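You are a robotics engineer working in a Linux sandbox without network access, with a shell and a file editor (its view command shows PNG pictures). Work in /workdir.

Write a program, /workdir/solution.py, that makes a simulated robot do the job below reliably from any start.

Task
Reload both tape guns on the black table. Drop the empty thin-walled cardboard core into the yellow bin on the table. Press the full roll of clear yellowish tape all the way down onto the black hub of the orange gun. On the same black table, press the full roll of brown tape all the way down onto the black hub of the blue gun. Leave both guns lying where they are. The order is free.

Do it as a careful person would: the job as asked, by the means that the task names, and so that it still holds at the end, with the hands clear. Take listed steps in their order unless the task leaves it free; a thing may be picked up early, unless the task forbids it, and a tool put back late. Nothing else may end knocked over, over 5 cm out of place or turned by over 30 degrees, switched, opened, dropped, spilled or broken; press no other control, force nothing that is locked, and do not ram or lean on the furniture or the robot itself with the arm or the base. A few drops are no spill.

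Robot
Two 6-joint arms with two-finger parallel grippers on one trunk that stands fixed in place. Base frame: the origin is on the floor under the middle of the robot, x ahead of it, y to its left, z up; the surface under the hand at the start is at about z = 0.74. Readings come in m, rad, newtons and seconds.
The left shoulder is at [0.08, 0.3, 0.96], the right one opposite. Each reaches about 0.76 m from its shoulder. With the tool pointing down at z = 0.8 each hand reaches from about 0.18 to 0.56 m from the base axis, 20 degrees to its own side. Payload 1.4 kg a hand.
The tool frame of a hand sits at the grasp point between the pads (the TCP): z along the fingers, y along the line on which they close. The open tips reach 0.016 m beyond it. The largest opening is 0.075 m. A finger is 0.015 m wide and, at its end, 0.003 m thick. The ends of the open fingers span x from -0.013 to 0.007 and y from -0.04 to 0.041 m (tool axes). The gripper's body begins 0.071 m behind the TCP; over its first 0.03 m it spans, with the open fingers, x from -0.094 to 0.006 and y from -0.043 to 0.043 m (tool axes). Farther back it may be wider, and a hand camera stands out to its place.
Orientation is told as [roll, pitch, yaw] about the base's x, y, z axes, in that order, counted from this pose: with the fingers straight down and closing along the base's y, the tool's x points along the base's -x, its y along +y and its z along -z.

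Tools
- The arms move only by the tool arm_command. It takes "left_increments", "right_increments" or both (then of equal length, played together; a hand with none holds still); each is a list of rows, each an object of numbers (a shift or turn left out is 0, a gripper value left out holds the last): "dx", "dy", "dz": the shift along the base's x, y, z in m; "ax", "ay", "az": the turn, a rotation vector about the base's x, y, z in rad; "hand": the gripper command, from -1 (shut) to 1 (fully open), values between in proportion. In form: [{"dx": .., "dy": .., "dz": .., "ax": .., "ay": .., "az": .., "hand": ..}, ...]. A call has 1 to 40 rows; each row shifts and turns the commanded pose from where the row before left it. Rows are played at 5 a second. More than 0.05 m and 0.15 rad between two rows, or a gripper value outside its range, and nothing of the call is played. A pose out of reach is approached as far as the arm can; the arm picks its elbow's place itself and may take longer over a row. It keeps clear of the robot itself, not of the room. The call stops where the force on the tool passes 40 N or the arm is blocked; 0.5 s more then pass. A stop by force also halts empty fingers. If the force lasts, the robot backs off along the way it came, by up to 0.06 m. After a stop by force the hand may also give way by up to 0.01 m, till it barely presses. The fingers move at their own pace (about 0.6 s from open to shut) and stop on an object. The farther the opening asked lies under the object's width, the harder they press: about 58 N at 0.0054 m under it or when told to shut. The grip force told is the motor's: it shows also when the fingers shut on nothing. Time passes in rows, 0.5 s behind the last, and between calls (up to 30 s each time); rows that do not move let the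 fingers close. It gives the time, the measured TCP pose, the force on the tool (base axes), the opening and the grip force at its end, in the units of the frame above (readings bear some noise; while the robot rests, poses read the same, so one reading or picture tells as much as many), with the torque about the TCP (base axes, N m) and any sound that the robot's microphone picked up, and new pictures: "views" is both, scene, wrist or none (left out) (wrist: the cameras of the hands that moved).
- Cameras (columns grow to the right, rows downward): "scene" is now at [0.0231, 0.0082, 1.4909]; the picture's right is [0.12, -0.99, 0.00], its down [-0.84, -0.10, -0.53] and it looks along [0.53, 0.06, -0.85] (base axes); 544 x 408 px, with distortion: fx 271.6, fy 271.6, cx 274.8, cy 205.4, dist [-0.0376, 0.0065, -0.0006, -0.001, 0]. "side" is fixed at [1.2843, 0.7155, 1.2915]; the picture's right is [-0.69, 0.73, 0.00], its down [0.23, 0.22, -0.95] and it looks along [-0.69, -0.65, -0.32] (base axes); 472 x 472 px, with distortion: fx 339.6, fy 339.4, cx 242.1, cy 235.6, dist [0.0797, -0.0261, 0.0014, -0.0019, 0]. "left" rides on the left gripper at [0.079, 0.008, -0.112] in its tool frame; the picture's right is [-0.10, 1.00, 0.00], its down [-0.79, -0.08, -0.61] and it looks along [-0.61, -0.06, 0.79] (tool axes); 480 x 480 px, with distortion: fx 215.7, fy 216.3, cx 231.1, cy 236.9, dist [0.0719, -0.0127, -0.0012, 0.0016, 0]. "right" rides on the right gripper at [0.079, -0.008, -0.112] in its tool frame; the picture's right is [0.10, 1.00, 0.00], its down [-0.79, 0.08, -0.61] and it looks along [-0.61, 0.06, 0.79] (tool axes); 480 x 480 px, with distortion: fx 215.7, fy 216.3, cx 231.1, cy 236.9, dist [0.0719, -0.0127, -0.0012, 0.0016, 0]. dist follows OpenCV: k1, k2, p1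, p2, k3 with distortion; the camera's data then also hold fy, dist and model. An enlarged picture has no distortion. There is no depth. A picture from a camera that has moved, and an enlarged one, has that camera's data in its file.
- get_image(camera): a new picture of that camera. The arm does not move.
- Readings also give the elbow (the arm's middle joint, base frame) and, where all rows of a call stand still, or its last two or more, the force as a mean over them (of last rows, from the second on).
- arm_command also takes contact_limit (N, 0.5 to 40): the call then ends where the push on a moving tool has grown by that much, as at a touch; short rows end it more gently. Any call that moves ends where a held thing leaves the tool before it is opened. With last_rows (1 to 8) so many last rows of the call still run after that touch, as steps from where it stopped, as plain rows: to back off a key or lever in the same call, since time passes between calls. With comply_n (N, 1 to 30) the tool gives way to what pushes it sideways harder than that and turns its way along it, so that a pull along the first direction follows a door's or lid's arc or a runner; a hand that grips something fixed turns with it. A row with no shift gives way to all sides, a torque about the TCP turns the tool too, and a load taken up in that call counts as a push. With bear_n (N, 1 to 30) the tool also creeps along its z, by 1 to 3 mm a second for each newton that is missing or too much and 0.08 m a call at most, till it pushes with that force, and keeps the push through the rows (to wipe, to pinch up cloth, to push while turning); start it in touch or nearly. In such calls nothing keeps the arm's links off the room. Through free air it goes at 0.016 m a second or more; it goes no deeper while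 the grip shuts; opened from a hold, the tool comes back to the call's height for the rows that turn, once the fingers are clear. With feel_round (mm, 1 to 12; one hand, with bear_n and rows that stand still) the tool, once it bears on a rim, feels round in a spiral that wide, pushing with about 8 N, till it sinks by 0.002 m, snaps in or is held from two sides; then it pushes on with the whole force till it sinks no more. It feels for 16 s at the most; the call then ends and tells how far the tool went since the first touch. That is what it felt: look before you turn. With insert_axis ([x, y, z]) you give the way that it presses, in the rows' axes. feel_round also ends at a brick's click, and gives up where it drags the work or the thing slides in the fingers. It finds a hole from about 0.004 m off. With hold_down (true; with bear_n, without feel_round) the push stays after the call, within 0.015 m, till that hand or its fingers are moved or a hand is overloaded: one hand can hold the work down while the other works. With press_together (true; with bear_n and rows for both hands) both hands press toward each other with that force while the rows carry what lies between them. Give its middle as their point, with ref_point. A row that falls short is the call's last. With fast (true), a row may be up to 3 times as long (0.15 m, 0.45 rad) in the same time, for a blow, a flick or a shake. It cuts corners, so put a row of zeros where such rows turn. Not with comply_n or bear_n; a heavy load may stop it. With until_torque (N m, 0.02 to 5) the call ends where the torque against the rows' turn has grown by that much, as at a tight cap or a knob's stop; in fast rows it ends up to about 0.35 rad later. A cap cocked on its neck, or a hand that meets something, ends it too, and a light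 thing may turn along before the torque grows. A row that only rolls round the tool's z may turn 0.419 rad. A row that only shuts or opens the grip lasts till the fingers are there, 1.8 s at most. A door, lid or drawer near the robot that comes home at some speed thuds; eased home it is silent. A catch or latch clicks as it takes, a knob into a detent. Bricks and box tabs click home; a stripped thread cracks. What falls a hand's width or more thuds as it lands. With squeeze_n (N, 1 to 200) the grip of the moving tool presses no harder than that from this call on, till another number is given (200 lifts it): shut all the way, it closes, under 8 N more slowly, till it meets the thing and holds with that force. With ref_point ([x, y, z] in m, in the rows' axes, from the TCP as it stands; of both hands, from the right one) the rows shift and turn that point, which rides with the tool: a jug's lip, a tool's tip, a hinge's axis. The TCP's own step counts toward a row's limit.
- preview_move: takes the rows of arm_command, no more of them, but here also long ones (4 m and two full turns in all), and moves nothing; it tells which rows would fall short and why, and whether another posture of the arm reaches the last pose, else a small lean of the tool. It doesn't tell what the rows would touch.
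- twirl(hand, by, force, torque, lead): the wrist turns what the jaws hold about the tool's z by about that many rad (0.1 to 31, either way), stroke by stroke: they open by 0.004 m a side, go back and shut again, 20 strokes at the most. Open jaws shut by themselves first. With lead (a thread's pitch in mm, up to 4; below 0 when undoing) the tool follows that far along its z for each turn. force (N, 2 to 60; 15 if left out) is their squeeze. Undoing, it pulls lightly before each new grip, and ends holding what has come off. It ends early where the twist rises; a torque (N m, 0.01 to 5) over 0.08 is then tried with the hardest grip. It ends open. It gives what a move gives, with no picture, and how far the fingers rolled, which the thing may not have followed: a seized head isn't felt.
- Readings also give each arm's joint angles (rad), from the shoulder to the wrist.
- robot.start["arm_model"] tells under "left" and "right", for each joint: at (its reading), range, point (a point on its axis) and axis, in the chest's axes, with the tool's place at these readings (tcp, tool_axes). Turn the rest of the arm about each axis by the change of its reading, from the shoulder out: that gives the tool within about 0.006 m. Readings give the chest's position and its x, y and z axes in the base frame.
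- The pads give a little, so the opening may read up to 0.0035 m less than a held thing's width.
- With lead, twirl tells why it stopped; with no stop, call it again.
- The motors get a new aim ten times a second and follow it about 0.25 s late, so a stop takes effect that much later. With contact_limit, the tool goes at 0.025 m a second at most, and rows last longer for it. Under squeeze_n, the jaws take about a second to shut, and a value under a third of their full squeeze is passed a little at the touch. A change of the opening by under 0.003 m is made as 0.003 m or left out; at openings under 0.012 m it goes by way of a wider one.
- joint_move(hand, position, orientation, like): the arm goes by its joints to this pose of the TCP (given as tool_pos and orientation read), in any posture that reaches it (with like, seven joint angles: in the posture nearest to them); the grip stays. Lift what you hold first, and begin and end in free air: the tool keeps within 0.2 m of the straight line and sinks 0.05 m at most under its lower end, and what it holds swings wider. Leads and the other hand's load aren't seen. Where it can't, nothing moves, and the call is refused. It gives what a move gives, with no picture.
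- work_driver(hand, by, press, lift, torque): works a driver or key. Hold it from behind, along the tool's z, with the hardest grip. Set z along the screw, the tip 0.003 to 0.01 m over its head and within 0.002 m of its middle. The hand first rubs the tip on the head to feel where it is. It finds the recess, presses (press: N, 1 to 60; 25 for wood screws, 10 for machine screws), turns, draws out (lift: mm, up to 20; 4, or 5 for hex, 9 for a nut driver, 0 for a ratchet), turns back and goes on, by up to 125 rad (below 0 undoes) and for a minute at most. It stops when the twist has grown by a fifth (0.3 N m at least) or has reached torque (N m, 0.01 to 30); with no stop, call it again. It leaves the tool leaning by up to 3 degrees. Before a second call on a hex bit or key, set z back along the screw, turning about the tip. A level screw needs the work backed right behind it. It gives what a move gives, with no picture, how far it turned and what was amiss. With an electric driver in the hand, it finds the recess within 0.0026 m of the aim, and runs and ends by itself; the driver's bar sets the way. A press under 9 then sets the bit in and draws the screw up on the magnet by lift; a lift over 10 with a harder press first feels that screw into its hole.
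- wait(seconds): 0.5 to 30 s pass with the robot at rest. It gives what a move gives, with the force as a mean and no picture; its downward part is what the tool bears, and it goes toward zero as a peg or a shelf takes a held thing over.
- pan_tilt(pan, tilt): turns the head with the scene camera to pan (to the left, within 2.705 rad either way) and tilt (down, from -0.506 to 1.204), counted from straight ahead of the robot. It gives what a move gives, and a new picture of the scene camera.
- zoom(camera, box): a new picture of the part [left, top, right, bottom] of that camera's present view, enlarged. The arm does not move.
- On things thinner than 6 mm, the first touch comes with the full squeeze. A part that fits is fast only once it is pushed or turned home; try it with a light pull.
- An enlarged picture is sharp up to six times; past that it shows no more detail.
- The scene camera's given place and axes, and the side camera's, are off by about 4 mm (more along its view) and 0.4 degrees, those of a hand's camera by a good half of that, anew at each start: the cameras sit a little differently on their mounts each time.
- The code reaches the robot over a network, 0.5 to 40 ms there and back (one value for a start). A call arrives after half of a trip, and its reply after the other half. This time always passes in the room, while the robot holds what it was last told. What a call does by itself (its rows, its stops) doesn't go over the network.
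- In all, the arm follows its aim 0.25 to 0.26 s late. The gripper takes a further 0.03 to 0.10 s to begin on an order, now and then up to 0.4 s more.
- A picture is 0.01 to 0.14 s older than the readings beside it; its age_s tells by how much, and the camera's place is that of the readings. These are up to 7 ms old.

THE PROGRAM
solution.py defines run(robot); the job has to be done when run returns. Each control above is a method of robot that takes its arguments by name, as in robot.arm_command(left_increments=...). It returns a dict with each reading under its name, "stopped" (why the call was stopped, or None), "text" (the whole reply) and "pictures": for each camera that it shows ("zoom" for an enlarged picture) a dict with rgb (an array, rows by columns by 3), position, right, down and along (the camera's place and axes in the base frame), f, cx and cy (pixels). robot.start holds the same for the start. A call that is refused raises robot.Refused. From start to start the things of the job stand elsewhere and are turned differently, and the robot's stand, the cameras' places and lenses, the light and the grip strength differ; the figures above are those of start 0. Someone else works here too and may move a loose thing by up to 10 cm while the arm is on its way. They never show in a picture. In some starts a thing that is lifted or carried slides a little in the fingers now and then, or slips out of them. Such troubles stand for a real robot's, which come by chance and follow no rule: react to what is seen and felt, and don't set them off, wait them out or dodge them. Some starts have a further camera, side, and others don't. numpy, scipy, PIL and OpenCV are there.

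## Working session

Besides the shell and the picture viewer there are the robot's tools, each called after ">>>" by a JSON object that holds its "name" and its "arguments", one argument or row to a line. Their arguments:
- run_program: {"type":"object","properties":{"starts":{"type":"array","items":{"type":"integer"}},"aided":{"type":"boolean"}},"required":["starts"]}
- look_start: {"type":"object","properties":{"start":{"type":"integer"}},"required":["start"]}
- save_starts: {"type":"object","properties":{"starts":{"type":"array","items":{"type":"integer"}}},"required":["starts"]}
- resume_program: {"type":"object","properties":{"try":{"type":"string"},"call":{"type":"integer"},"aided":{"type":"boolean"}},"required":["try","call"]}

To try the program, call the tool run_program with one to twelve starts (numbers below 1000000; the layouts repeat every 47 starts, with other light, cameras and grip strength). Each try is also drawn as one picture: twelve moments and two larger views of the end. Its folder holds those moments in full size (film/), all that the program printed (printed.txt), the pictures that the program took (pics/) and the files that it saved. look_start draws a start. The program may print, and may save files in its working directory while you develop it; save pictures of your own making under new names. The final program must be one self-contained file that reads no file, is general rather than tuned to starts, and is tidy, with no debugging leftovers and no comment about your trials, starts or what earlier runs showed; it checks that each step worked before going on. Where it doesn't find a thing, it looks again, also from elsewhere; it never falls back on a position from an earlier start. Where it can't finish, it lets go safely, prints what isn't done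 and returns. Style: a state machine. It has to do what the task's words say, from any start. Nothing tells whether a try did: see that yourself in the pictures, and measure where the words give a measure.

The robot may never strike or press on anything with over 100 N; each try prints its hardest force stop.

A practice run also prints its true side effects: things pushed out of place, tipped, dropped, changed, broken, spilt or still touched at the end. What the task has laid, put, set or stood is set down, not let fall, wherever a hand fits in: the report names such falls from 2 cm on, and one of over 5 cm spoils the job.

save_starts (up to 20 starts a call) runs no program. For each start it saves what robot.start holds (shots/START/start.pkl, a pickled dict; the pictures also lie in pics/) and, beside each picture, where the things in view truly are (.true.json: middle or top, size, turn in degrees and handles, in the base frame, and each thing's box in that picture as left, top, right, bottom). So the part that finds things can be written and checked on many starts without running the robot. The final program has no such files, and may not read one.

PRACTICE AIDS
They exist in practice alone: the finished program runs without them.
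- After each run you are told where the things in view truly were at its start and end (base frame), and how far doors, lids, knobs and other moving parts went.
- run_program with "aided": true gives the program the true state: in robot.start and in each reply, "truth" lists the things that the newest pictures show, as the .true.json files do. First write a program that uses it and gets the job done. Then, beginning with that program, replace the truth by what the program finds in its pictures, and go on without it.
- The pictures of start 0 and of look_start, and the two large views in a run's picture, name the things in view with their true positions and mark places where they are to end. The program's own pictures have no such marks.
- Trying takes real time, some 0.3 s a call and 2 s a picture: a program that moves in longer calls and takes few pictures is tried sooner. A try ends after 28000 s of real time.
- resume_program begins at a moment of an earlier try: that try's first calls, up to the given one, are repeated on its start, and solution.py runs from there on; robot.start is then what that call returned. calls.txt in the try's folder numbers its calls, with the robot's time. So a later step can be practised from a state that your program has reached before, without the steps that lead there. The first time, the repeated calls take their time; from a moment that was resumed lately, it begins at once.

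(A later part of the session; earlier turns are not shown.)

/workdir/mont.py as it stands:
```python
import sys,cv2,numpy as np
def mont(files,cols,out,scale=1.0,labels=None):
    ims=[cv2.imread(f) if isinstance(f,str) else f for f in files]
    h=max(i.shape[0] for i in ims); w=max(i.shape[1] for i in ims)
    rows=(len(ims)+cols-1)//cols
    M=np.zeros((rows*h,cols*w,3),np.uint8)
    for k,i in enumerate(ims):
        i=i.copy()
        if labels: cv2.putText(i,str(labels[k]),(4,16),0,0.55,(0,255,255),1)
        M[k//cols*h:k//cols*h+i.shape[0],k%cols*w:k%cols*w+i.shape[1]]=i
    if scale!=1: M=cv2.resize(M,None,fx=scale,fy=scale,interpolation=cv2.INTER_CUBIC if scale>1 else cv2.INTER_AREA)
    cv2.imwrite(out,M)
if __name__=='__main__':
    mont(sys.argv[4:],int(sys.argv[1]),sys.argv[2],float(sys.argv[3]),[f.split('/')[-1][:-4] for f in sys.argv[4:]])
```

>>> {"name": "run_program", "arguments": {
  "starts": [582584,671429,584297,597512,642689,677904,640711,684418,597531,590452,587298,710045]
}}

```text
start 582584: the program ran to its end; ended at 206 s after 167 calls; force stops 0; side effects: none; picture: runs/051_start582584/film.png
truly, at the start (base frame, m): empty tape core middle [0.342, -0.308, 0.776], turned 175.0 degrees; parts bin middle [0.815, -0.34, 0.802], turned 129.0 degrees; clear tape roll middle [0.437, -0.482, 0.776], turned 146.0 degrees; orange tape gun hub top [0.447, -0.128, 0.746], turned -90.0 degrees; brown tape stock roll middle [0.273, 0.363, 0.776], turned -141.0 degrees; blue tape gun hub top [0.51, 0.12, 0.747], turned -90.0 degrees; orange gun wiper middle [0.446, -0.246, 0.782], turned to 0.0 degrees (shut -20.0, open 50.0); orange gun roller middle [0.511, -0.226, 0.782], turned to -0.0 degrees (shut 0.0, open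 360.0); orange gun brake knob middle [0.447, -0.128, 0.823], turned to 0.0 degrees (shut 0.0, open 180.0); first clear tape length middle [0.384, -0.459, 0.776], turned to -0.0 degrees (shut 0.0, open 140.0); orange gun tape guide middle [0.538, -0.208, 0.786], turned to -0.2 degrees (shut 0.0, open 38.0); orange gun hub middle [0.447, -0.129, 0.777], turned to -0.0 degrees (shut 0.0, open 360.0); second clear tape length middle [0.38, -0.48, 0.776], turned to -0.0 degrees (shut 0.0, open 140.0); blue gun brake knob middle [0.51, 0.12, 0.823], turned to 0.0 degrees (shut 0.0, open 180.0); blue gun hub spring middle [0.528, 0.151, 0.778], slid to -0.0 (shut 0.0, open 0.004); blue gun hub middle [0.51, 0.12, 0.777], turned to -0.1 degrees (shut 0.0, open 360.0)
truly, at the end (base frame, m): empty tape core middle [0.796, -0.375, 0.799], turned 177.0 degrees; parts bin middle [0.815, -0.34, 0.802], turned 130.0 degrees; clear tape roll middle [0.443, -0.131, 0.782], turned 164.0 degrees; orange tape gun hub top [0.443, -0.132, 0.746], turned -87.0 degrees; brown tape stock roll middle [0.51, 0.121, 0.782], turned -137.0 degrees
truly, parts that move: orange gun wiper turns from -20 (shut) to 50 (open) degrees: 0 at the start, 0 to 0 on the way, 0 at the end; orange gun roller turns from 0 (shut) to 360 (open) degrees: -0 at the start, -0 to -0 on the way, -0 at the end; orange gun brake knob turns from 0 (shut) to 180 (open) degrees: 0 at the start, 0 to 0 on the way, 0 at the end; first clear tape length turns from 0 (shut) to 140 (open) degrees: -0 at the start, -0.1 to -0 on the way, 0 at the end; orange gun tape guide turns from 0 (shut) to 38 (open) degrees: -0.2 at the start, -0.2 to -0.2 on the way, -0.2 at the end; orange gun hub turns from 0 (shut) to 360 (open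) degrees: -0 at the start, -3.1 to 1.9 on the way, -3.1 at the end; second clear tape length turns from 0 (shut) to 140 (open) degrees: -0 at the start, -0.1 to -0 on the way, -0 at the end; blue gun brake knob turns from 0 (shut) to 180 (open) degrees: 0 at the start, 0 to 0 on the way, 0 at the end

start 671429: the program ran to its end; ended at 243 s after 198 calls; force stops 0; side effects: none; picture: runs/051_start671429/film.png
truly, at the start (base frame, m): empty tape core middle [0.243, -0.217, 0.776], turned 126.0 degrees; parts bin middle [0.743, -0.403, 0.802], turned 170.0 degrees; clear tape roll middle [0.466, -0.338, 0.776], turned -112.0 degrees; orange tape gun hub top [0.497, -0.028, 0.746], turned -90.0 degrees; brown tape stock roll middle [0.34, 0.492, 0.776], turned 50.0 degrees; blue tape gun hub top [0.56, 0.22, 0.747], turned -90.0 degrees; first clear tape length middle [0.455, -0.394, 0.776], turned to -0.0 degrees (shut 0.0, open 140.0); second clear tape length middle [0.476, -0.395, 0.776], turned to -0.0 degrees (shut 0.0, open 140.0); third clear tape length middle [0.496, -0.387, 0.776], turned to 0.0 degrees (shut 0.0, open 140.0); fourth clear tape length middle [0.512, -0.373, 0.776], turned to 0.0 degrees (shut 0.0, open 140.0); blue gun brake knob middle [0.56, 0.22, 0.823], turned to 0.0 degrees (shut 0.0, open 180.0); orange gun wiper middle [0.496, -0.146, 0.782], turned to 0.0 degrees (shut -20.0, open 50.0); blue gun hub middle [0.56, 0.22, 0.777], turned to -0.1 degrees (shut 0.0, open 360.0); blue gun hub spring middle [0.578, 0.251, 0.778], slid to -0.0 (shut 0.0, open 0.004); orange gun roller middle [0.561, -0.126, 0.782], turned to -0.0 degrees (shut 0.0, open 360.0); blue gun wiper middle [0.559, 0.102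, 0.782], turned to -0.0 degrees (shut -20.0, open 50.0)
truly, at the end (base frame, m): empty tape core middle [0.766, -0.42, 0.78], turned 83.0 degrees; parts bin middle [0.743, -0.403, 0.802], turned 170.0 degrees; clear tape roll middle [0.497, -0.028, 0.782], turned -118.0 degrees; orange tape gun hub top [0.497, -0.029, 0.746], turned -90.0 degrees; brown tape stock roll middle [0.559, 0.22, 0.782], turned 11.0 degrees; blue tape gun hub top [0.559, 0.219, 0.746], turned -89.0 degrees
truly, parts that move: first clear tape length turns from 0 (shut) to 140 (open) degrees: -0 at the start, -0.1 to -0 on the way, -0 at the end; second clear tape length turns from 0 (shut) to 140 (open) degrees: -0 at the start, -0 to -0 on the way, 0 at the end; third clear tape length turns from 0 (shut) to 140 (open) degrees: 0 at the start, 0 to 0 on the way, 0 at the end; fourth clear tape length turns from 0 (shut) to 140 (open) degrees: 0 at the start, 0 to 0 on the way, 0 at the end; blue gun brake knob turns from 0 (shut) to 180 (open) degrees: 0 at the start, 0 to 0 on the way, 0 at the end; orange gun wiper turns from -20 (shut) to 50 (open) degrees: 0 at the start, 0 to 0 on the way, 0 at the end; blue gun hub turns from 0 (shut) to 360 (open) degrees: -0.1 at the start, -4 to -0.1 on the way, -4 at the end; blue gun hub spring slides from 0 (shut) to 4 (open) mm: -0 at the start, -0 to 1.4 on the way, 1.2 at the end
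Setback in APPROACH: the core tube isn't where it was.

start 584297: the program ran to its end; ended at 240 s after 193 calls; force stops 0; side effects: none; picture: runs/051_start584297/film.png
truly, at the start (base frame, m): empty tape core middle [0.285, -0.147, 0.776], turned 88.0 degrees; parts bin middle [0.793, -0.323, 0.802], turned -9.0 degrees; clear tape roll middle [0.52, -0.407, 0.776], turned -84.0 degrees; orange tape gun hub top [0.447, -0.078, 0.746], turned -90.0 degrees; brown tape stock roll middle [0.408, 0.37, 0.776], turned -85.0 degrees; blue tape gun hub top [0.51, 0.17, 0.747], turned -90.0 degrees; orange gun wiper middle [0.446, -0.196, 0.782], turned to 0.0 degrees (shut -20.0, open 50.0); clear tape end middle [0.511, -0.35, 0.776], turned to 0.0 degrees (shut 0.0, open 140.0); blue gun brake knob middle [0.51, 0.17, 0.823], turned to 0.0 degrees (shut 0.0, open 180.0); orange gun roller middle [0.511, -0.176, 0.782], turned to -0.0 degrees (shut 0.0, open 360.0); blue gun hub middle [0.51, 0.17, 0.777], turned to -0.1 degrees (shut 0.0, open 360.0); orange gun tape guide middle [0.538, -0.158, 0.786], turned to -0.2 degrees (shut 0.0, open 38.0); orange gun brake knob middle [0.447, -0.078, 0.823], turned to 0.0 degrees (shut 0.0, open 180.0); first clear tape length middle [0.537, -0.462, 0.776], turned to -0.0 degrees (shut 0.0, open 140.0); fourth clear tape length middle [0.577, -0.416, 0.776], turned to 0.0 degrees (shut 0.0, open 140.0); second clear tape length middle [0.556, -0.452, 0.776], turned to -0.0 degrees (shut 0.0, open 140.0)
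truly, at the end (base frame, m): empty tape core middle [0.818, -0.329, 0.78], turned 42.0 degrees; parts bin middle [0.793, -0.323, 0.802], turned -9.0 degrees; clear tape roll middle [0.446, -0.078, 0.782], turned -78.0 degrees; orange tape gun hub top [0.445, -0.079, 0.746], turned -89.0 degrees; brown tape stock roll middle [0.51, 0.169, 0.782], turned -117.0 degrees
truly, parts that move: orange gun wiper turns from -20 (shut) to 50 (open) degrees: 0 at the start, 0 to 0 on the way, 0 at the end; clear tape end turns from 0 (shut) to 140 (open) degrees: 0 at the start, 0 to 0 on the way, 0 at the end; blue gun brake knob turns from 0 (shut) to 180 (open) degrees: 0 at the start, 0 to 0 on the way, 0 at the end; orange gun roller turns from 0 (shut) to 360 (open) degrees: -0 at the start, -0 to -0 on the way, -0 at the end; blue gun hub turns from 0 (shut) to 360 (open) degrees: -0.1 at the start, -3.5 to -0.1 on the way, -3.4 at the end; orange gun tape guide turns from 0 (shut) to 38 (open) degrees: -0.2 at the start, -0.2 to -0.2 on the way, -0.2 at the end; orange gun brake knob turns from 0 (shut) to 180 (open) degrees: 0 at the start, 0 to 0 on the way, 0 at the end; first clear tape length turns from 0 (shut) to 140 (open) degrees: -0 at the start, -0 to -0 on the way, 0 at the end
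Setback in GRASP: the right arm stopped: stopped in row 5 (right hand): the held thing left the tool; the commanded pose is now the measured one.

start 597512: the program ran to its end; ended at 294 s after 250 calls; force stops 0; side effects: none; picture: runs/051_start597512/film.png
truly, at the start (base frame, m): empty tape core middle [0.279, -0.319, 0.776], turned -147.0 degrees; parts bin middle [0.704, -0.351, 0.802], turned -30.0 degrees; clear tape roll middle [0.425, -0.373, 0.776], turned -82.0 degrees; orange tape gun hub top [0.497, -0.078, 0.746], turned -90.0 degrees; brown tape stock roll middle [0.319, 0.35, 0.776], turned 164.0 degrees; blue tape gun hub top [0.56, 0.17, 0.747], turned -90.0 degrees; clear tape end middle [0.414, -0.317, 0.776], turned to 0.0 degrees (shut 0.0, open 140.0); orange gun wiper middle [0.496, -0.196, 0.782], turned to 0.0 degrees (shut -20.0, open 50.0); blue gun brake knob middle [0.56, 0.17, 0.823], turned to 0.0 degrees (shut 0.0, open 180.0); orange gun roller middle [0.561, -0.176, 0.782], turned to -0.0 degrees (shut 0.0, open 360.0); blue gun hub spring middle [0.578, 0.201, 0.778], slid to -0.0 (shut 0.0, open 0.004); blue gun hub middle [0.56, 0.17, 0.777], turned to -0.1 degrees (shut 0.0, open 360.0); orange gun brake knob middle [0.497, -0.078, 0.823], turned to 0.0 degrees (shut 0.0, open 180.0); orange gun tape guide middle [0.588, -0.158, 0.786], turned to -0.2 degrees (shut 0.0, open 38.0); orange gun hub middle [0.497, -0.079, 0.777], turned to -0.0 degrees (shut 0.0, open 360.0); orange gun hub spring middle [0.515, -0.047, 0.778], slid to -0.0 (shut 0.0, open 0.004)
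truly, at the end (base frame, m): empty tape core middle [0.715, -0.368, 0.78], turned 155.0 degrees; parts bin middle [0.704, -0.351, 0.802], turned -30.0 degrees; clear tape roll middle [0.496, -0.079, 0.782], turned -20.0 degrees; orange tape gun hub top [0.496, -0.079, 0.746], turned -89.0 degrees; brown tape stock roll middle [0.56, 0.17, 0.782], turned -105.0 degrees; blue tape gun hub top [0.559, 0.169, 0.746], turned -90.0 degrees
truly, parts that move: clear tape end turns from 0 (shut) to 140 (open) degrees: 0 at the start, 0 to 0 on the way, 0 at the end; orange gun wiper turns from -20 (shut) to 50 (open) degrees: 0 at the start, 0 to 0 on the way, 0 at the end; blue gun brake knob turns from 0 (shut) to 180 (open) degrees: 0 at the start, 0 to 0 on the way, 0 at the end; orange gun roller turns from 0 (shut) to 360 (open) degrees: -0 at the start, -0 to -0 on the way, -0 at the end; blue gun hub spring slides from 0 (shut) to 4 (open) mm: -0 at the start, -0 to 2.3 on the way, 1.3 at the end; blue gun hub turns from 0 (shut) to 360 (open) degrees: -0.1 at the start, -1.6 to 0.6 on the way, -1.6 at the end; orange gun brake knob turns from 0 (shut) to 180 (open) degrees: 0 at the start, 0 to 0 on the way, 0 at the end; orange gun tape guide turns from 0 (shut) to 38 (open) degrees: -0.2 at the start, -0.2 to -0.2 on the way, -0.2 at the end
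Setback in GRASP: the clear tube hangs on the very fingertips.
Setback in GRASP: the brown tube hangs on the very fingertips.

start 642689: the program ran to its end; ended at 277 s after 202 calls; force stops 0; side effects: none; picture: runs/051_start642689/film.png
truly, at the start (base frame, m): empty tape core middle [0.34, -0.213, 0.776], turned -38.0 degrees; parts bin middle [0.558, -0.705, 0.802], turned -87.0 degrees; clear tape roll middle [0.243, -0.364, 0.776], turned 5.0 degrees; orange tape gun hub top [0.473, -0.23, 0.746], turned -135.0 degrees; brown tape stock roll middle [0.672, 0.178, 0.776], turned 43.0 degrees; blue tape gun hub top [0.693, -0.099, 0.747], turned -135.0 degrees; orange gun wiper middle [0.389, -0.313, 0.782], turned to 0.0 degrees (shut -20.0, open 50.0); orange gun brake knob middle [0.473, -0.23, 0.823], turned to 0.0 degrees (shut 0.0, open 180.0); orange gun roller middle [0.449, -0.344, 0.782], turned to -0.0 degrees (shut 0.0, open 360.0); orange gun tape guide middle [0.481, -0.351, 0.786], turned to -0.2 degrees (shut 0.0, open 38.0); orange gun hub middle [0.472, -0.23, 0.777], turned to -0.0 degrees (shut 0.0, open 360.0); first clear tape length middle [0.298, -0.349, 0.776], turned to -0.0 degrees (shut 0.0, open 140.0); second clear tape length middle [0.288, -0.329, 0.776], turned to -0.0 degrees (shut 0.0, open 140.0); third clear tape length middle [0.272, -0.315, 0.776], turned to 0.0 degrees (shut 0.0, open 140.0); orange gun hub spring middle [0.507, -0.221, 0.778], slid to -0.0 (shut 0.0, open 0.004); orange tape gun middle [0.51, -0.32, 0.782], turned -135.0 degrees
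truly, at the end (base frame, m): empty tape core middle [0.545, -0.713, 0.78], turned -145.0 degrees; parts bin middle [0.558, -0.705, 0.802], turned -87.0 degrees; clear tape roll middle [0.473, -0.23, 0.782], turned 45.0 degrees; orange tape gun hub top [0.472, -0.23, 0.746], turned -135.0 degrees; brown tape stock roll middle [0.687, -0.102, 0.782], turned -13.0 degrees; blue tape gun hub top [0.686, -0.102, 0.746], turned -131.0 degrees; orange gun wiper middle [0.388, -0.313, 0.782], turned to 0.0 degrees (shut -20.0, open 50.0)
truly, parts that move: orange gun wiper turns from -20 (shut) to 50 (open) degrees: 0 at the start, 0 to 0 on the way, 0 at the end; orange gun brake knob turns from 0 (shut) to 180 (open) degrees: 0 at the start, 0 to 0 on the way, 0 at the end; orange gun roller turns from 0 (shut) to 360 (open) degrees: -0 at the start, -0 to -0 on the way, -0 at the end; orange gun tape guide turns from 0 (shut) to 38 (open) degrees: -0.2 at the start, -0.2 to -0.2 on the way, -0.2 at the end; orange gun hub turns from 0 (shut) to 360 (open) degrees: -0 at the start, -0.9 to -0 on the way, -0.8 at the end; first clear tape length turns from 0 (shut) to 140 (open) degrees: -0 at the start, -0.1 to -0 on the way, -0 at the end; second clear tape length turns from 0 (shut) to 140 (open) degrees: -0 at the start, -0 to -0 on the way, -0 at the end; third clear tape length turns from 0 (shut) to 140 (open) degrees: 0 at the start, 0 to 0 on the way, 0 at the end

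start 677904: the program ran to its end; ended at 215 s after 171 calls; force stops 0; side effects: none; picture: runs/051_start677904/film.png
truly, at the start (base frame, m): empty tape core middle [0.279, -0.322, 0.776], turned -94.0 degrees; parts bin middle [0.835, -0.262, 0.802], turned 98.0 degrees; clear tape roll middle [0.465, -0.37, 0.776], turned -20.0 degrees; orange tape gun hub top [0.447, -0.078, 0.746], turned -90.0 degrees; brown tape stock roll middle [0.517, 0.392, 0.776], turned 61.0 degrees; blue tape gun hub top [0.51, 0.17, 0.747], turned -90.0 degrees; eighth clear tape length middle [0.42, -0.334, 0.776], turned to 0.0 degrees (shut 0.0, open 140.0); seventh clear tape length middle [0.436, -0.32, 0.776], turned to 0.0 degrees (shut 0.0, open 140.0); clear tape end middle [0.41, -0.353, 0.776], turned to 0.0 degrees (shut 0.0, open 140.0); fifth clear tape length middle [0.478, -0.314, 0.776], turned to -0.0 degrees (shut 0.0, open 140.0); fourth clear tape length middle [0.497, -0.323, 0.776], turned to 0.0 degrees (shut 0.0, open 140.0); orange gun wiper middle [0.446, -0.196, 0.782], turned to 0.0 degrees (shut -20.0, open 50.0); blue gun brake knob middle [0.51, 0.17, 0.823], turned to 0.0 degrees (shut 0.0, open 180.0); blue gun hub spring middle [0.528, 0.201, 0.778], slid to -0.0 (shut 0.0, open 0.004); orange gun roller middle [0.511, -0.176, 0.782], turned to -0.0 degrees (shut 0.0, open 360.0); blue gun hub middle [0.51, 0.17, 0.777], turned to -0.1 degrees (shut 0.0, open 360.0)
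truly, at the end (base frame, m): empty tape core middle [0.8, -0.25, 0.787], turned -141.0 degrees; parts bin middle [0.835, -0.262, 0.802], turned 98.0 degrees; clear tape roll middle [0.447, -0.078, 0.782], turned 40.0 degrees; orange tape gun hub top [0.447, -0.078, 0.746], turned -90.0 degrees; brown tape stock roll middle [0.51, 0.169, 0.782], turned 31.0 degrees
truly, parts that move: eighth clear tape length turns from 0 (shut) to 140 (open) degrees: 0 at the start, 0 to 0 on the way, 0 at the end; seventh clear tape length turns from 0 (shut) to 140 (open) degrees: 0 at the start, 0 to 0 on the way, 0 at the end; clear tape end turns from 0 (shut) to 140 (open) degrees: 0 at the start, 0 to 0 on the way, 0 at the end; fifth clear tape length turns from 0 (shut) to 140 (open) degrees: -0 at the start, -0 to -0 on the way, 0 at the end; fourth clear tape length turns from 0 (shut) to 140 (open) degrees: 0 at the start, 0 to 0 on the way, 0 at the end; orange gun wiper turns from -20 (shut) to 50 (open) degrees: 0 at the start, 0 to 0 on the way, 0 at the end; blue gun brake knob turns from 0 (shut) to 180 (open) degrees: 0 at the start, 0 to 0 on the way, 0 at the end; blue gun hub spring slides from 0 (shut) to 4 (open) mm: -0 at the start, -0 to 1.9 on the way, 1.6 at the end

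start 640711: the program ran to its end; ended at 208 s after 172 calls; force stops 0; side effects: none; picture: runs/051_start640711/film.png
truly, at the start (base frame, m): empty tape core middle [0.234, -0.182, 0.776], turned -155.0 degrees; parts bin middle [0.65, -0.41, 0.802], turned 38.0 degrees; clear tape roll middle [0.359, -0.452, 0.776], turned 50.0 degrees; orange tape gun hub top [0.447, -0.128, 0.746], turned -90.0 degrees; brown tape stock roll middle [0.511, 0.346, 0.776], turned 132.0 degrees; blue tape gun hub top [0.51, 0.12, 0.747], turned -90.0 degrees; orange gun wiper middle [0.446, -0.246, 0.782], turned to 0.0 degrees (shut -20.0, open 50.0); second clear tape length middle [0.367, -0.395, 0.776], turned to -0.0 degrees (shut 0.0, open 140.0); first clear tape length middle [0.388, -0.402, 0.776], turned to -0.0 degrees (shut 0.0, open 140.0); third clear tape length middle [0.346, -0.396, 0.776], turned to 0.0 degrees (shut 0.0, open 140.0); fourth clear tape length middle [0.326, -0.405, 0.776], turned to 0.0 degrees (shut 0.0, open 140.0); orange gun roller middle [0.511, -0.226, 0.782], turned to -0.0 degrees (shut 0.0, open 360.0); fifth clear tape length middle [0.311, -0.42, 0.776], turned to -0.0 degrees (shut 0.0, open 140.0); orange gun brake knob middle [0.447, -0.128, 0.823], turned to 0.0 degrees (shut 0.0, open 180.0); orange gun tape guide middle [0.538, -0.208, 0.786], turned to -0.2 degrees (shut 0.0, open 38.0); sixth clear tape length middle [0.303, -0.44, 0.776], turned to 0.0 degrees (shut 0.0, open 140.0)
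truly, at the end (base frame, m): empty tape core middle [0.644, -0.387, 0.78], turned 118.0 degrees; parts bin middle [0.65, -0.41, 0.802], turned 38.0 degrees; clear tape roll middle [0.447, -0.129, 0.782], turned 73.0 degrees; orange tape gun hub top [0.446, -0.129, 0.746], turned -89.0 degrees; brown tape stock roll middle [0.51, 0.12, 0.782], turned 109.0 degrees; blue tape gun hub top [0.509, 0.119, 0.746], turned -90.0 degrees
truly, parts that move: orange gun wiper turns from -20 (shut) to 50 (open) degrees: 0 at the start, 0 to 0 on the way, 0 at the end; second clear tape length turns from 0 (shut) to 140 (open) degrees: -0 at the start, -0 to -0 on the way, 0 at the end; first clear tape length turns from 0 (shut) to 140 (open) degrees: -0 at the start, -0 to 0.2 on the way, 0.2 at the end; third clear tape length turns from 0 (shut) to 140 (open) degrees: 0 at the start, 0 to 0 on the way, -0 at the end; fourth clear tape length turns from 0 (shut) to 140 (open) degrees: 0 at the start, 0 to 0 on the way, -0 at the end; orange gun roller turns from 0 (shut) to 360 (open) degrees: -0 at the start, -0 to -0 on the way, -0 at the end; fifth clear tape length turns from 0 (shut) to 140 (open) degrees: -0 at the start, -0 to -0 on the way, -0 at the end; orange gun brake knob turns from 0 (shut) to 180 (open) degrees: 0 at the start, 0 to 0 on the way, 0 at the end

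start 684418: the program ran to its end; ended at 243 s after 188 calls; force stops 0; side effects: none; picture: runs/051_start684418/film.png
truly, at the start (base frame, m): empty tape core middle [0.315, -0.359, 0.776], turned -73.0 degrees; parts bin middle [0.795, -0.394, 0.802], turned 170.0 degrees; clear tape roll middle [0.621, -0.437, 0.776], turned -99.0 degrees; orange tape gun hub top [0.497, -0.128, 0.746], turned -90.0 degrees; brown tape stock roll middle [0.398, 0.29, 0.776], turned -11.0 degrees; blue tape gun hub top [0.56, 0.12, 0.747], turned -90.0 degrees; orange gun wiper middle [0.496, -0.246, 0.782], turned to 0.0 degrees (shut -20.0, open 50.0); orange gun roller middle [0.561, -0.226, 0.782], turned to -0.0 degrees (shut 0.0, open 360.0); orange gun brake knob middle [0.497, -0.128, 0.823], turned to 0.0 degrees (shut 0.0, open 180.0); orange gun hub middle [0.497, -0.129, 0.777], turned to -0.0 degrees (shut 0.0, open 360.0); orange gun tape guide middle [0.588, -0.208, 0.786], turned to -0.2 degrees (shut 0.0, open 38.0); blue gun brake knob middle [0.56, 0.12, 0.823], turned to 0.0 degrees (shut 0.0, open 180.0); blue gun hub spring middle [0.578, 0.151, 0.778], slid to -0.0 (shut 0.0, open 0.004); orange gun hub spring middle [0.515, -0.097, 0.778], slid to -0.0 (shut 0.0, open 0.004); blue gun hub middle [0.56, 0.12, 0.777], turned to -0.1 degrees (shut 0.0, open 360.0); clear tape end middle [0.627, -0.38, 0.776], turned to 0.0 degrees (shut 0.0, open 140.0)
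truly, at the end (base frame, m): empty tape core middle [0.812, -0.445, 0.78], turned -96.0 degrees; parts bin middle [0.795, -0.394, 0.802], turned 170.0 degrees; clear tape roll middle [0.495, -0.13, 0.782], turned -89.0 degrees; brown tape stock roll middle [0.56, 0.119, 0.782], turned -42.0 degrees; blue tape gun hub top [0.56, 0.118, 0.746], turned -89.0 degrees
truly, parts that move: orange gun wiper turns from -20 (shut) to 50 (open) degrees: 0 at the start, 0 to 0 on the way, 0 at the end; orange gun roller turns from 0 (shut) to 360 (open) degrees: -0 at the start, -0 to -0 on the way, -0 at the end; orange gun brake knob turns from 0 (shut) to 180 (open) degrees: 0 at the start, 0 to 0 on the way, 0 at the end; orange gun hub turns from 0 (shut) to 360 (open) degrees: -0 at the start, -1 to 1.7 on the way, -1 at the end; orange gun tape guide turns from 0 (shut) to 38 (open) degrees: -0.2 at the start, -0.2 to -0.2 on the way, -0.2 at the end; blue gun brake knob turns from 0 (shut) to 180 (open) degrees: 0 at the start, 0 to 0 on the way, 0 at the end; blue gun hub spring slides from 0 (shut) to 4 (open) mm: -0 at the start, -0 to 1.5 on the way, 1.2 at the end; orange gun hub spring slides from 0 (shut) to 4 (open) mm: -0 at the start, -0 to 2.1 on the way, 1.6 at the end
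Setback in APPROACH: the brown tube isn't where it was.

start 597531: the program ran to its end; ended at 240 s after 190 calls; force stops 0; side effects: none; picture: runs/051_start597531/film.png
truly, at the start (base frame, m): empty tape core middle [0.306, -0.005, 0.776], turned 52.0 degrees; parts bin middle [0.81, -0.284, 0.802], turned -87.0 degrees; clear tape roll middle [0.471, -0.35, 0.776], turned 17.0 degrees; orange tape gun hub top [0.447, 0.022, 0.746], turned -90.0 degrees; brown tape stock roll middle [0.362, 0.339, 0.776], turned 9.0 degrees; blue tape gun hub top [0.51, 0.27, 0.747], turned -90.0 degrees; seventh clear tape length middle [0.418, -0.327, 0.776], turned to 0.0 degrees (shut 0.0, open 140.0); sixth clear tape length middle [0.43, -0.31, 0.776], turned to 0.0 degrees (shut 0.0, open 140.0); eighth clear tape length middle [0.414, -0.348, 0.776], turned to 0.0 degrees (shut 0.0, open 140.0); fifth clear tape length middle [0.448, -0.297, 0.776], turned to -0.0 degrees (shut 0.0, open 140.0); clear tape end middle [0.417, -0.369, 0.776], turned to 0.0 degrees (shut 0.0, open 140.0); fourth clear tape length middle [0.469, -0.293, 0.776], turned to 0.0 degrees (shut 0.0, open 140.0); blue gun brake knob middle [0.51, 0.27, 0.823], turned to 0.0 degrees (shut 0.0, open 180.0); third clear tape length middle [0.49, -0.296, 0.776], turned to 0.0 degrees (shut 0.0, open 140.0); blue gun hub middle [0.51, 0.27, 0.777], turned to -0.1 degrees (shut 0.0, open 360.0); blue gun hub spring middle [0.528, 0.301, 0.778], slid to -0.0 (shut 0.0, open 0.004)
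truly, at the end (base frame, m): empty tape core middle [0.848, -0.298, 0.78], turned -5.0 degrees; parts bin middle [0.81, -0.284, 0.802], turned -87.0 degrees; clear tape roll middle [0.446, 0.018, 0.782], turned 61.0 degrees; orange tape gun hub top [0.445, 0.017, 0.746], turned -88.0 degrees; brown tape stock roll middle [0.509, 0.27, 0.782], turned -17.0 degrees; blue tape gun hub top [0.509, 0.269, 0.746], turned -89.0 degrees
truly, parts that move: seventh clear tape length turns from 0 (shut) to 140 (open) degrees: 0 at the start, 0 to 0 on the way, 0 at the end; sixth clear tape length turns from 0 (shut) to 140 (open) degrees: 0 at the start, 0 to 0 on the way, 0 at the end; eighth clear tape length turns from 0 (shut) to 140 (open) degrees: 0 at the start, 0 to 0 on the way, 0 at the end; fifth clear tape length turns from 0 (shut) to 140 (open) degrees: -0 at the start, -0 to -0 on the way, 0 at the end; clear tape end turns from 0 (shut) to 140 (open) degrees: 0 at the start, 0 to 0 on the way, 0 at the end; fourth clear tape length turns from 0 (shut) to 140 (open) degrees: 0 at the start, 0 to 0 on the way, 0 at the end; blue gun brake knob turns from 0 (shut) to 180 (open) degrees: 0 at the start, 0 to 0 on the way, 0 at the end; third clear tape length turns from 0 (shut) to 140 (open) degrees: 0 at the start, 0 to 0 on the way, 0 at the end
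Setback in APPROACH: the core tube isn't where it was.

start 590452: the program ran to its end; ended at 249 s after 190 calls; force stops 0; side effects: none; picture: runs/051_start590452/film.png
truly, at the start (base frame, m): empty tape core middle [0.319, -0.078, 0.776], turned -103.0 degrees; parts bin middle [0.76, -0.341, 0.802], turned -38.0 degrees; clear tape roll middle [0.533, -0.18, 0.776], turned 96.0 degrees; orange tape gun hub top [0.447, 0.022, 0.746], turned -90.0 degrees; brown tape stock roll middle [0.47, 0.45, 0.776], turned -67.0 degrees; blue gun brake knob middle [0.51, 0.27, 0.823], turned to 0.0 degrees (shut 0.0, open 180.0); blue gun hub middle [0.51, 0.27, 0.777], turned to -0.1 degrees (shut 0.0, open 360.0); seventh clear tape length middle [0.501, -0.227, 0.776], turned to 0.0 degrees (shut 0.0, open 140.0); blue gun hub spring middle [0.528, 0.301, 0.778], slid to -0.0 (shut 0.0, open 0.004); fifth clear tape length middle [0.477, -0.193, 0.776], turned to -0.0 degrees (shut 0.0, open 140.0); eighth clear tape length middle [0.52, -0.236, 0.776], turned to 0.0 degrees (shut 0.0, open 140.0); fourth clear tape length middle [0.476, -0.171, 0.776], turned to 0.0 degrees (shut 0.0, open 140.0); third clear tape length middle [0.483, -0.151, 0.776], turned to 0.0 degrees (shut 0.0, open 140.0); blue gun wiper middle [0.509, 0.152, 0.782], turned to -0.0 degrees (shut -20.0, open 50.0); orange gun wiper middle [0.446, -0.096, 0.782], turned to 0.0 degrees (shut -20.0, open 50.0); blue gun roller middle [0.574, 0.172, 0.782], turned to 1.9 degrees (shut 0.0, open 360.0)
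truly, at the end (base frame, m): empty tape core middle [0.773, -0.358, 0.78], turned -137.0 degrees; parts bin middle [0.76, -0.341, 0.802], turned -38.0 degrees; clear tape roll middle [0.445, 0.021, 0.782], turned 132.0 degrees; orange tape gun hub top [0.444, 0.021, 0.746], turned -89.0 degrees; brown tape stock roll middle [0.51, 0.27, 0.782], turned -91.0 degrees
truly, parts that move: blue gun brake knob turns from 0 (shut) to 180 (open) degrees: 0 at the start, 0 to 0 on the way, 0 at the end; blue gun hub turns from 0 (shut) to 360 (open) degrees: -0.1 at the start, -1.8 to 0.6 on the way, -1.7 at the end; seventh clear tape length turns from 0 (shut) to 140 (open) degrees: 0 at the start, 0 to 0 on the way, -0 at the end; blue gun hub spring slides from 0 (shut) to 4 (open) mm: -0 at the start, -0 to 1.8 on the way, 1.6 at the end; fifth clear tape length turns from 0 (shut) to 140 (open) degrees: -0 at the start, -0 to -0 on the way, 0 at the end; eighth clear tape length turns from 0 (shut) to 140 (open) degrees: 0 at the start, 0 to 0 on the way, 0 at the end; fourth clear tape length turns from 0 (shut) to 140 (open) degrees: 0 at the start, 0 to 0 on the way, 0 at the end; third clear tape length turns from 0 (shut) to 140 (open) degrees: 0 at the start, 0 to 0 on the way, 0 at the end
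Setback in APPROACH: the core tube isn't where it was.

start 587298: the program ran to its end; ended at 213 s after 174 calls; force stops 0; side effects: none; picture: runs/051_start587298/film.png
truly, at the start (base frame, m): empty tape core middle [0.249, -0.126, 0.776], turned -26.0 degrees; parts bin middle [0.747, -0.319, 0.802], turned -84.0 degrees; clear tape roll middle [0.516, -0.274, 0.776], turned -174.0 degrees; orange tape gun hub top [0.497, -0.078, 0.746], turned -90.0 degrees; brown tape stock roll middle [0.523, 0.291, 0.776], turned 172.0 degrees; first clear tape length middle [0.461, -0.291, 0.776], turned to -0.0 degrees (shut 0.0, open 140.0); second clear tape length middle [0.471, -0.31, 0.776], turned to -0.0 degrees (shut 0.0, open 140.0); third clear tape length middle [0.487, -0.324, 0.776], turned to 0.0 degrees (shut 0.0, open 140.0); orange gun wiper middle [0.496, -0.196, 0.782], turned to 0.0 degrees (shut -20.0, open 50.0); clear tape end middle [0.573, -0.265, 0.776], turned to 0.0 degrees (shut 0.0, open 140.0); blue gun brake knob middle [0.56, 0.17, 0.823], turned to 0.0 degrees (shut 0.0, open 180.0); blue gun hub spring middle [0.578, 0.201, 0.778], slid to -0.0 (shut 0.0, open 0.004); blue gun hub middle [0.56, 0.17, 0.777], turned to -0.1 degrees (shut 0.0, open 360.0); orange gun roller middle [0.561, -0.176, 0.782], turned to -0.0 degrees (shut 0.0, open 360.0); orange gun brake knob middle [0.497, -0.078, 0.823], turned to 0.0 degrees (shut 0.0, open 180.0); orange gun tape guide middle [0.588, -0.158, 0.786], turned to -0.2 degrees (shut 0.0, open 38.0)
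truly, at the end (base frame, m): empty tape core middle [0.755, -0.325, 0.78], turned -103.0 degrees; parts bin middle [0.747, -0.319, 0.802], turned -84.0 degrees; clear tape roll middle [0.497, -0.078, 0.782], turned 175.0 degrees; orange tape gun hub top [0.496, -0.079, 0.746], turned -89.0 degrees; brown tape stock roll middle [0.56, 0.17, 0.782], turned 150.0 degrees
truly, parts that move: first clear tape length turns from 0 (shut) to 140 (open) degrees: -0 at the start, -0.1 to -0 on the way, 0 at the end; second clear tape length turns from 0 (shut) to 140 (open) degrees: -0 at the start, -0.1 to -0 on the way, -0 at the end; third clear tape length turns from 0 (shut) to 140 (open) degrees: 0 at the start, -0.1 to 0 on the way, -0 at the end; orange gun wiper turns from -20 (shut) to 50 (open) degrees: 0 at the start, 0 to 0 on the way, 0 at the end; clear tape end turns from 0 (shut) to 140 (open) degrees: 0 at the start, 0 to 0 on the way, 0 at the end; blue gun brake knob turns from 0 (shut) to 180 (open) degrees: 0 at the start, 0 to 0 on the way, 0 at the end; blue gun hub spring slides from 0 (shut) to 4 (open) mm: -0 at the start, -0 to 1.7 on the way, 1.6 at the end; blue gun hub turns from 0 (shut) to 360 (open) degrees: -0.1 at the start, -0.4 to -0.1 on the way, -0.3 at the end

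start 710045: the program ran to its end; ended at 253 s after 191 calls; force stops 0; side effects: none; picture: runs/051_start710045/film.png
truly, at the start (base frame, m): empty tape core middle [0.252, -0.164, 0.776], turned -144.0 degrees; parts bin middle [0.736, -0.426, 0.802], turned -71.0 degrees; clear tape roll middle [0.45, -0.379, 0.776], turned -90.0 degrees; orange tape gun hub top [0.447, -0.178, 0.746], turned -90.0 degrees; brown tape stock roll middle [0.449, 0.332, 0.776], turned -148.0 degrees; blue tape gun hub top [0.51, 0.07, 0.747], turned -90.0 degrees; orange gun wiper middle [0.446, -0.296, 0.782], turned to 0.0 degrees (shut -20.0, open 50.0); orange gun brake knob middle [0.447, -0.178, 0.823], turned to 0.0 degrees (shut 0.0, open 180.0); orange gun roller middle [0.511, -0.276, 0.782], turned to -0.0 degrees (shut 0.0, open 360.0); orange gun hub middle [0.447, -0.179, 0.777], turned to -0.0 degrees (shut 0.0, open 360.0); orange gun tape guide middle [0.538, -0.258, 0.786], turned to -0.2 degrees (shut 0.0, open 38.0); first clear tape length middle [0.461, -0.435, 0.776], turned to -0.0 degrees (shut 0.0, open 140.0); orange gun hub spring middle [0.465, -0.147, 0.778], slid to -0.0 (shut 0.0, open 0.004); orange tape gun middle [0.537, -0.216, 0.782], turned -90.0 degrees; blue gun hub spring middle [0.528, 0.101, 0.778], slid to -0.0 (shut 0.0, open 0.004); blue gun brake knob middle [0.51, 0.07, 0.823], turned to 0.0 degrees (shut 0.0, open 180.0)
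truly, at the end (base frame, m): empty tape core middle [0.722, -0.435, 0.78], turned -178.0 degrees; parts bin middle [0.736, -0.426, 0.802], turned -71.0 degrees; clear tape roll middle [0.448, -0.177, 0.782], turned -87.0 degrees; orange tape gun hub top [0.448, -0.178, 0.746], turned -90.0 degrees; brown tape stock roll middle [0.51, 0.068, 0.782], turned -175.0 degrees; blue tape gun hub top [0.51, 0.068, 0.746], turned -89.0 degrees; orange gun wiper middle [0.446, -0.296, 0.782], turned to 0.0 degrees (shut -20.0, open 50.0)
truly, parts that move: orange gun wiper turns from -20 (shut) to 50 (open) degrees: 0 at the start, 0 to 0 on the way, 0 at the end; orange gun brake knob turns from 0 (shut) to 180 (open) degrees: 0 at the start, 0 to 0 on the way, 0 at the end; orange gun roller turns from 0 (shut) to 360 (open) degrees: -0 at the start, -0 to -0 on the way, -0 at the end; orange gun hub turns from 0 (shut) to 360 (open) degrees: -0 at the start, -5.1 to 0.1 on the way, -5.1 at the end; orange gun tape guide turns from 0 (shut) to 38 (open) degrees: -0.2 at the start, -0.2 to -0.2 on the way, -0.2 at the end; first clear tape length turns from 0 (shut) to 140 (open) degrees: -0 at the start, -0 to -0 on the way, 0 at the end; orange gun hub spring slides from 0 (shut) to 4 (open) mm: -0 at the start, -0 to -0 on the way, -0 at the end; blue gun hub spring slides from 0 (shut) to 4 (open) mm: -0 at the start, -0 to 3.3 on the way, 2.1 at the end
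Setback in APPROACH: the core tube isn't where it was.
```

View /workdir/runs/050_start695346/film.png

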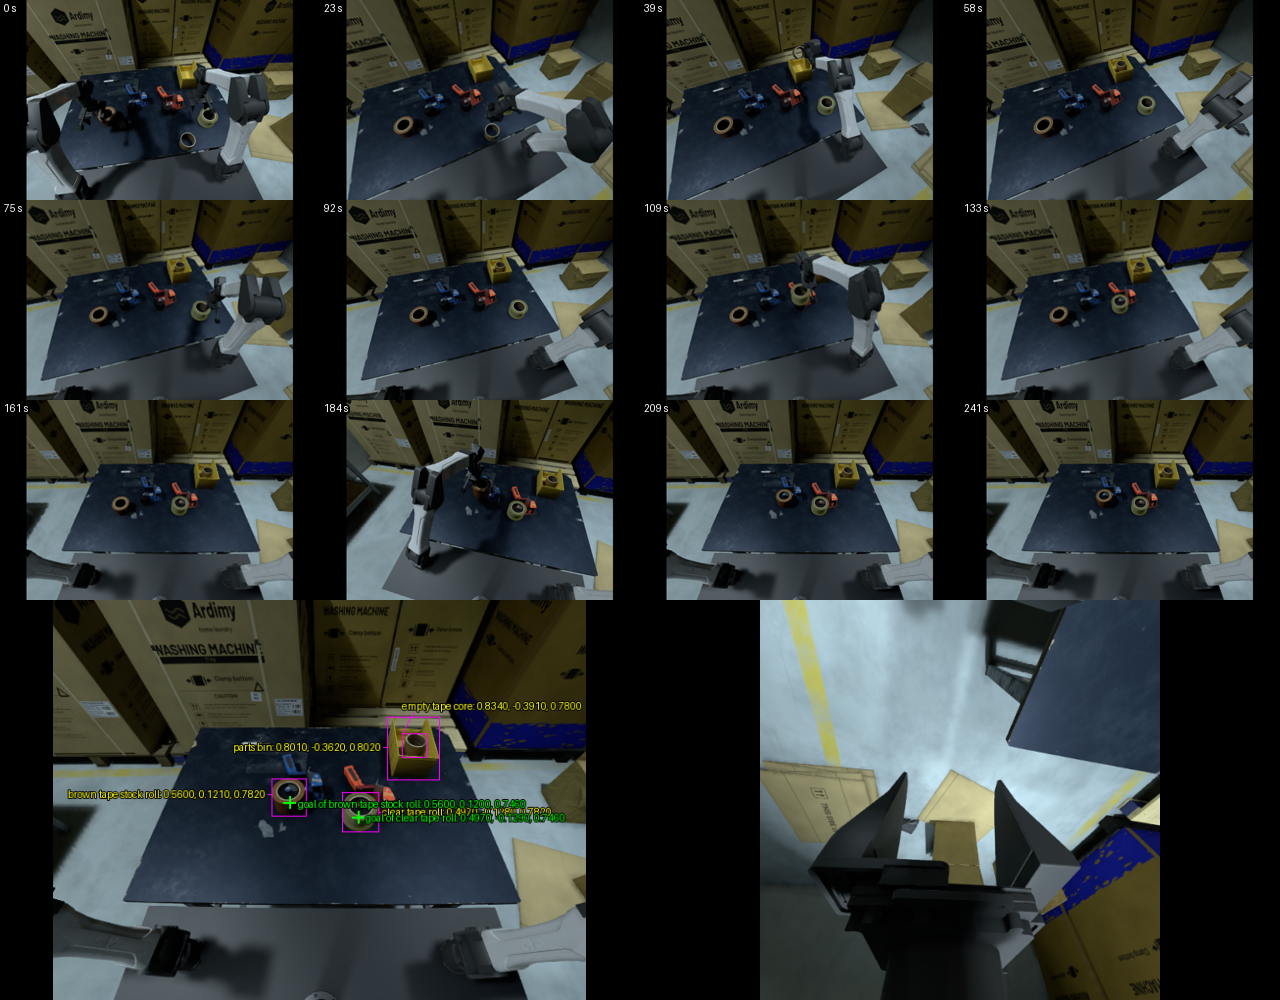

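View /workdir/runs/051_start710045/film.png

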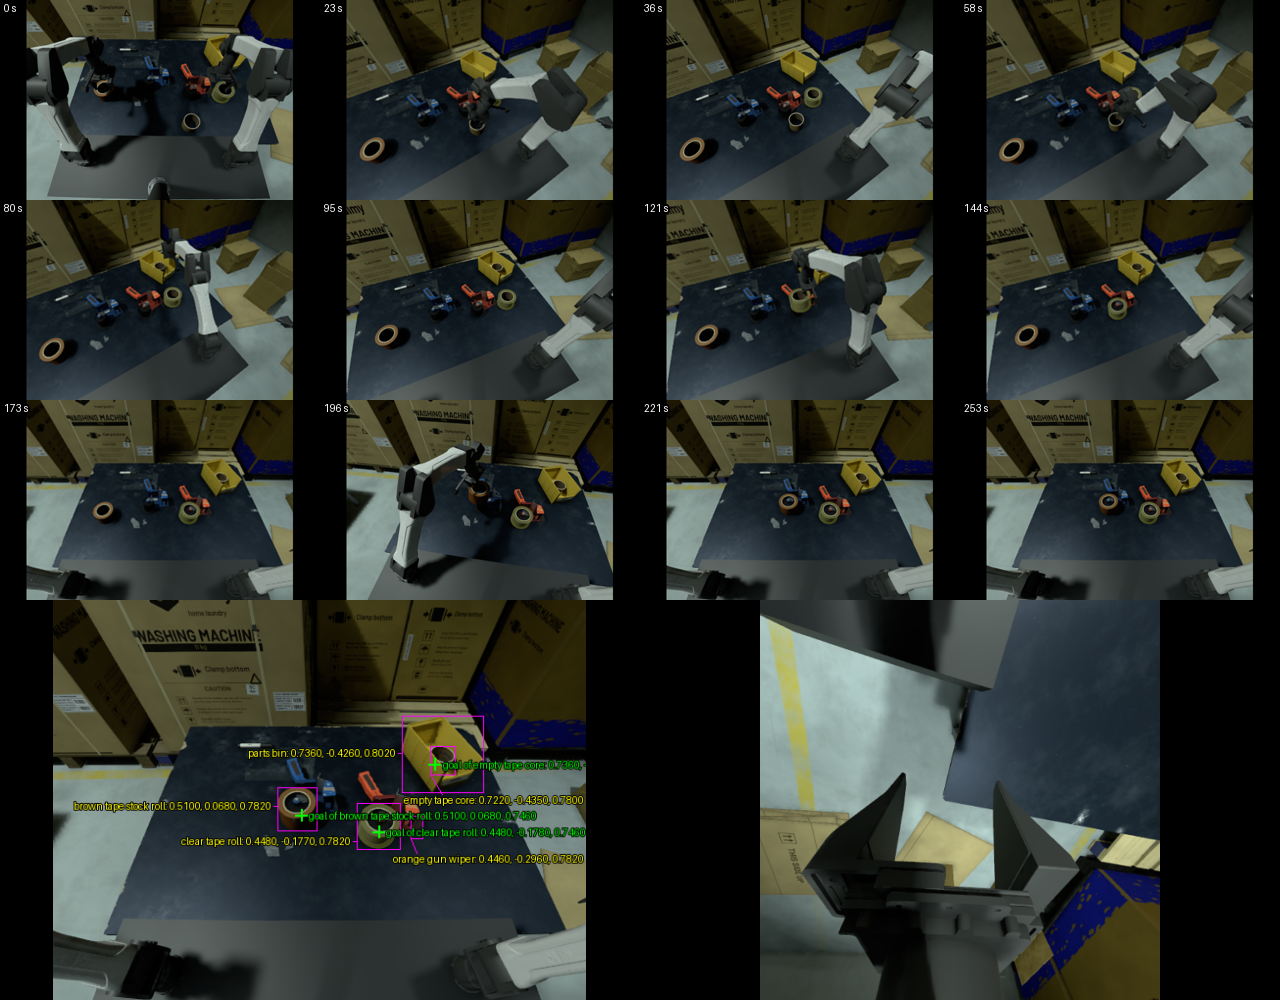

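```bash
cd /workdir; ls runs/051_start710045 runs/051_start710045/film; ls runs/051_start710045/pics | grep -v json | tr '\n' ' '; echo; cat runs/051_start710045/calls.txt | cut -c1-120 | sed -n 1,5p; ls runs/051_start582584/pics | grep -v json | tr '\n' ' '
```

```text
runs/051_start710045:
calls.txt
film
film.png
pics
printed.txt
solution.py

runs/051_start710045/film:
00_0s.png
01_23s.png
02_36s.png
03_58s.png
04_80s.png
05_95s.png
06_121s.png
07_144s.png
08_173s.png
09_196s.png
10_221s.png
11_253s.png
000_left.png 000_right.png 000_scene.png 000_side.png 004_scene.png 005_zoom.png 006_zoom.png 007_zoom.png 008_zoom.png 009_zoom.png 010_scene.png 011_zoom.png 014_right.png 022_scene.png 023_zoom.png 024_scene.png 025_zoom.png 026_zoom.png 027_zoom.png 028_zoom.png 029_zoom.png 030_scene.png 031_zoom.png 034_right.png 036_right.png 039_right.png 045_right.png 048_scene.png 049_right.png 050_zoom.png 051_zoom.png 053_zoom.png 054_zoom.png 057_zoom.png 058_zoom.png 068_scene.png 069_zoom.png 070_scene.png 071_zoom.png 072_zoom.png 073_zoom.png 074_zoom.png 075_scene.png 076_zoom.png 078_right.png 082_right.png 085_right.png 091_right.png 094_scene.png 095_right.png 096_zoom.png 098_zoom.png 100_zoom.png 102_zoom.png 104_zoom.png 120_scene.png 121_zoom.png 122_zoom.png 123_zoom.png 124_zoom.png 127_right.png 130_right.png 144_scene.png 145_zoom.png 146_zoom.png 147_zoom.png 148_zoom.png 149_scene.png 150_zoom.png 152_left.png 154_left.png 156_left.png 162_left.png 164_scene.png 165_left.png 166_zoom.png 168_zoom.png 170_zoom.png 172_zoom.png 174_zoom.png 189_scene.png 190_zoom.png 191_zoom.png 192_zoom.png 193_zoom.png 195_left.png 197_left.png 211_scene.png 212_zoom.png 213_zoom.png 214_zoom.png 215_zoom.png 
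1 4.4 s arm_command
2 8.7 s arm_command
3 9.8 s pan_tilt
4 11.8 s zoom
5 12.0 s zoom
000_left.png 000_right.png 000_scene.png 000_side.png 004_scene.png 005_zoom.png 006_zoom.png 007_zoom.png 008_zoom.png 009_zoom.png 010_scene.png 011_zoom.png 014_right.png 016_right.png 018_right.png 024_right.png 027_scene.png 028_right.png 029_zoom.png 031_zoom.png 033_zoom.png 043_scene.png 044_zoom.png 045_scene.png 046_zoom.png 047_zoom.png 048_zoom.png 049_zoom.png 050_scene.png 051_zoom.png 053_right.png 056_right.png 058_right.png 064_right.png 067_scene.png 068_right.png 069_zoom.png 071_zoom.png 073_zoom.png 075_zoom.png 078_zoom.png 094_scene.png 095_zoom.png 096_zoom.png 097_zoom.png 098_zoom.png 101_right.png 103_right.png 116_scene.png 117_zoom.png 118_zoom.png 119_zoom.png 120_zoom.png 121_scene.png 122_zoom.png 124_left.png 127_left.png 129_left.png 134_left.png 137_scene.png 138_left.png 139_zoom.png 141_zoom.png 143_zoom.png 145_zoom.png 147_zoom.png 163_scene.png 164_zoom.png 165_zoom.png 166_zoom.png 167_zoom.png 169_left.png 172_left.png 185_scene.png 186_zoom.png 187_zoom.png 188_zoom.png 189_zoom.png 
```

```bash
cd /workdir; python3 mont.py 4 /tmp/m.png 0.75 runs/051_start710045/pics/{212,213,214,215}_zoom.png runs/051_start710045/pics/{127,130}_right.png runs/051_start582584/pics/044_zoom.png runs/051_start582584/film/11_*.png
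```

```text
(no output)
```

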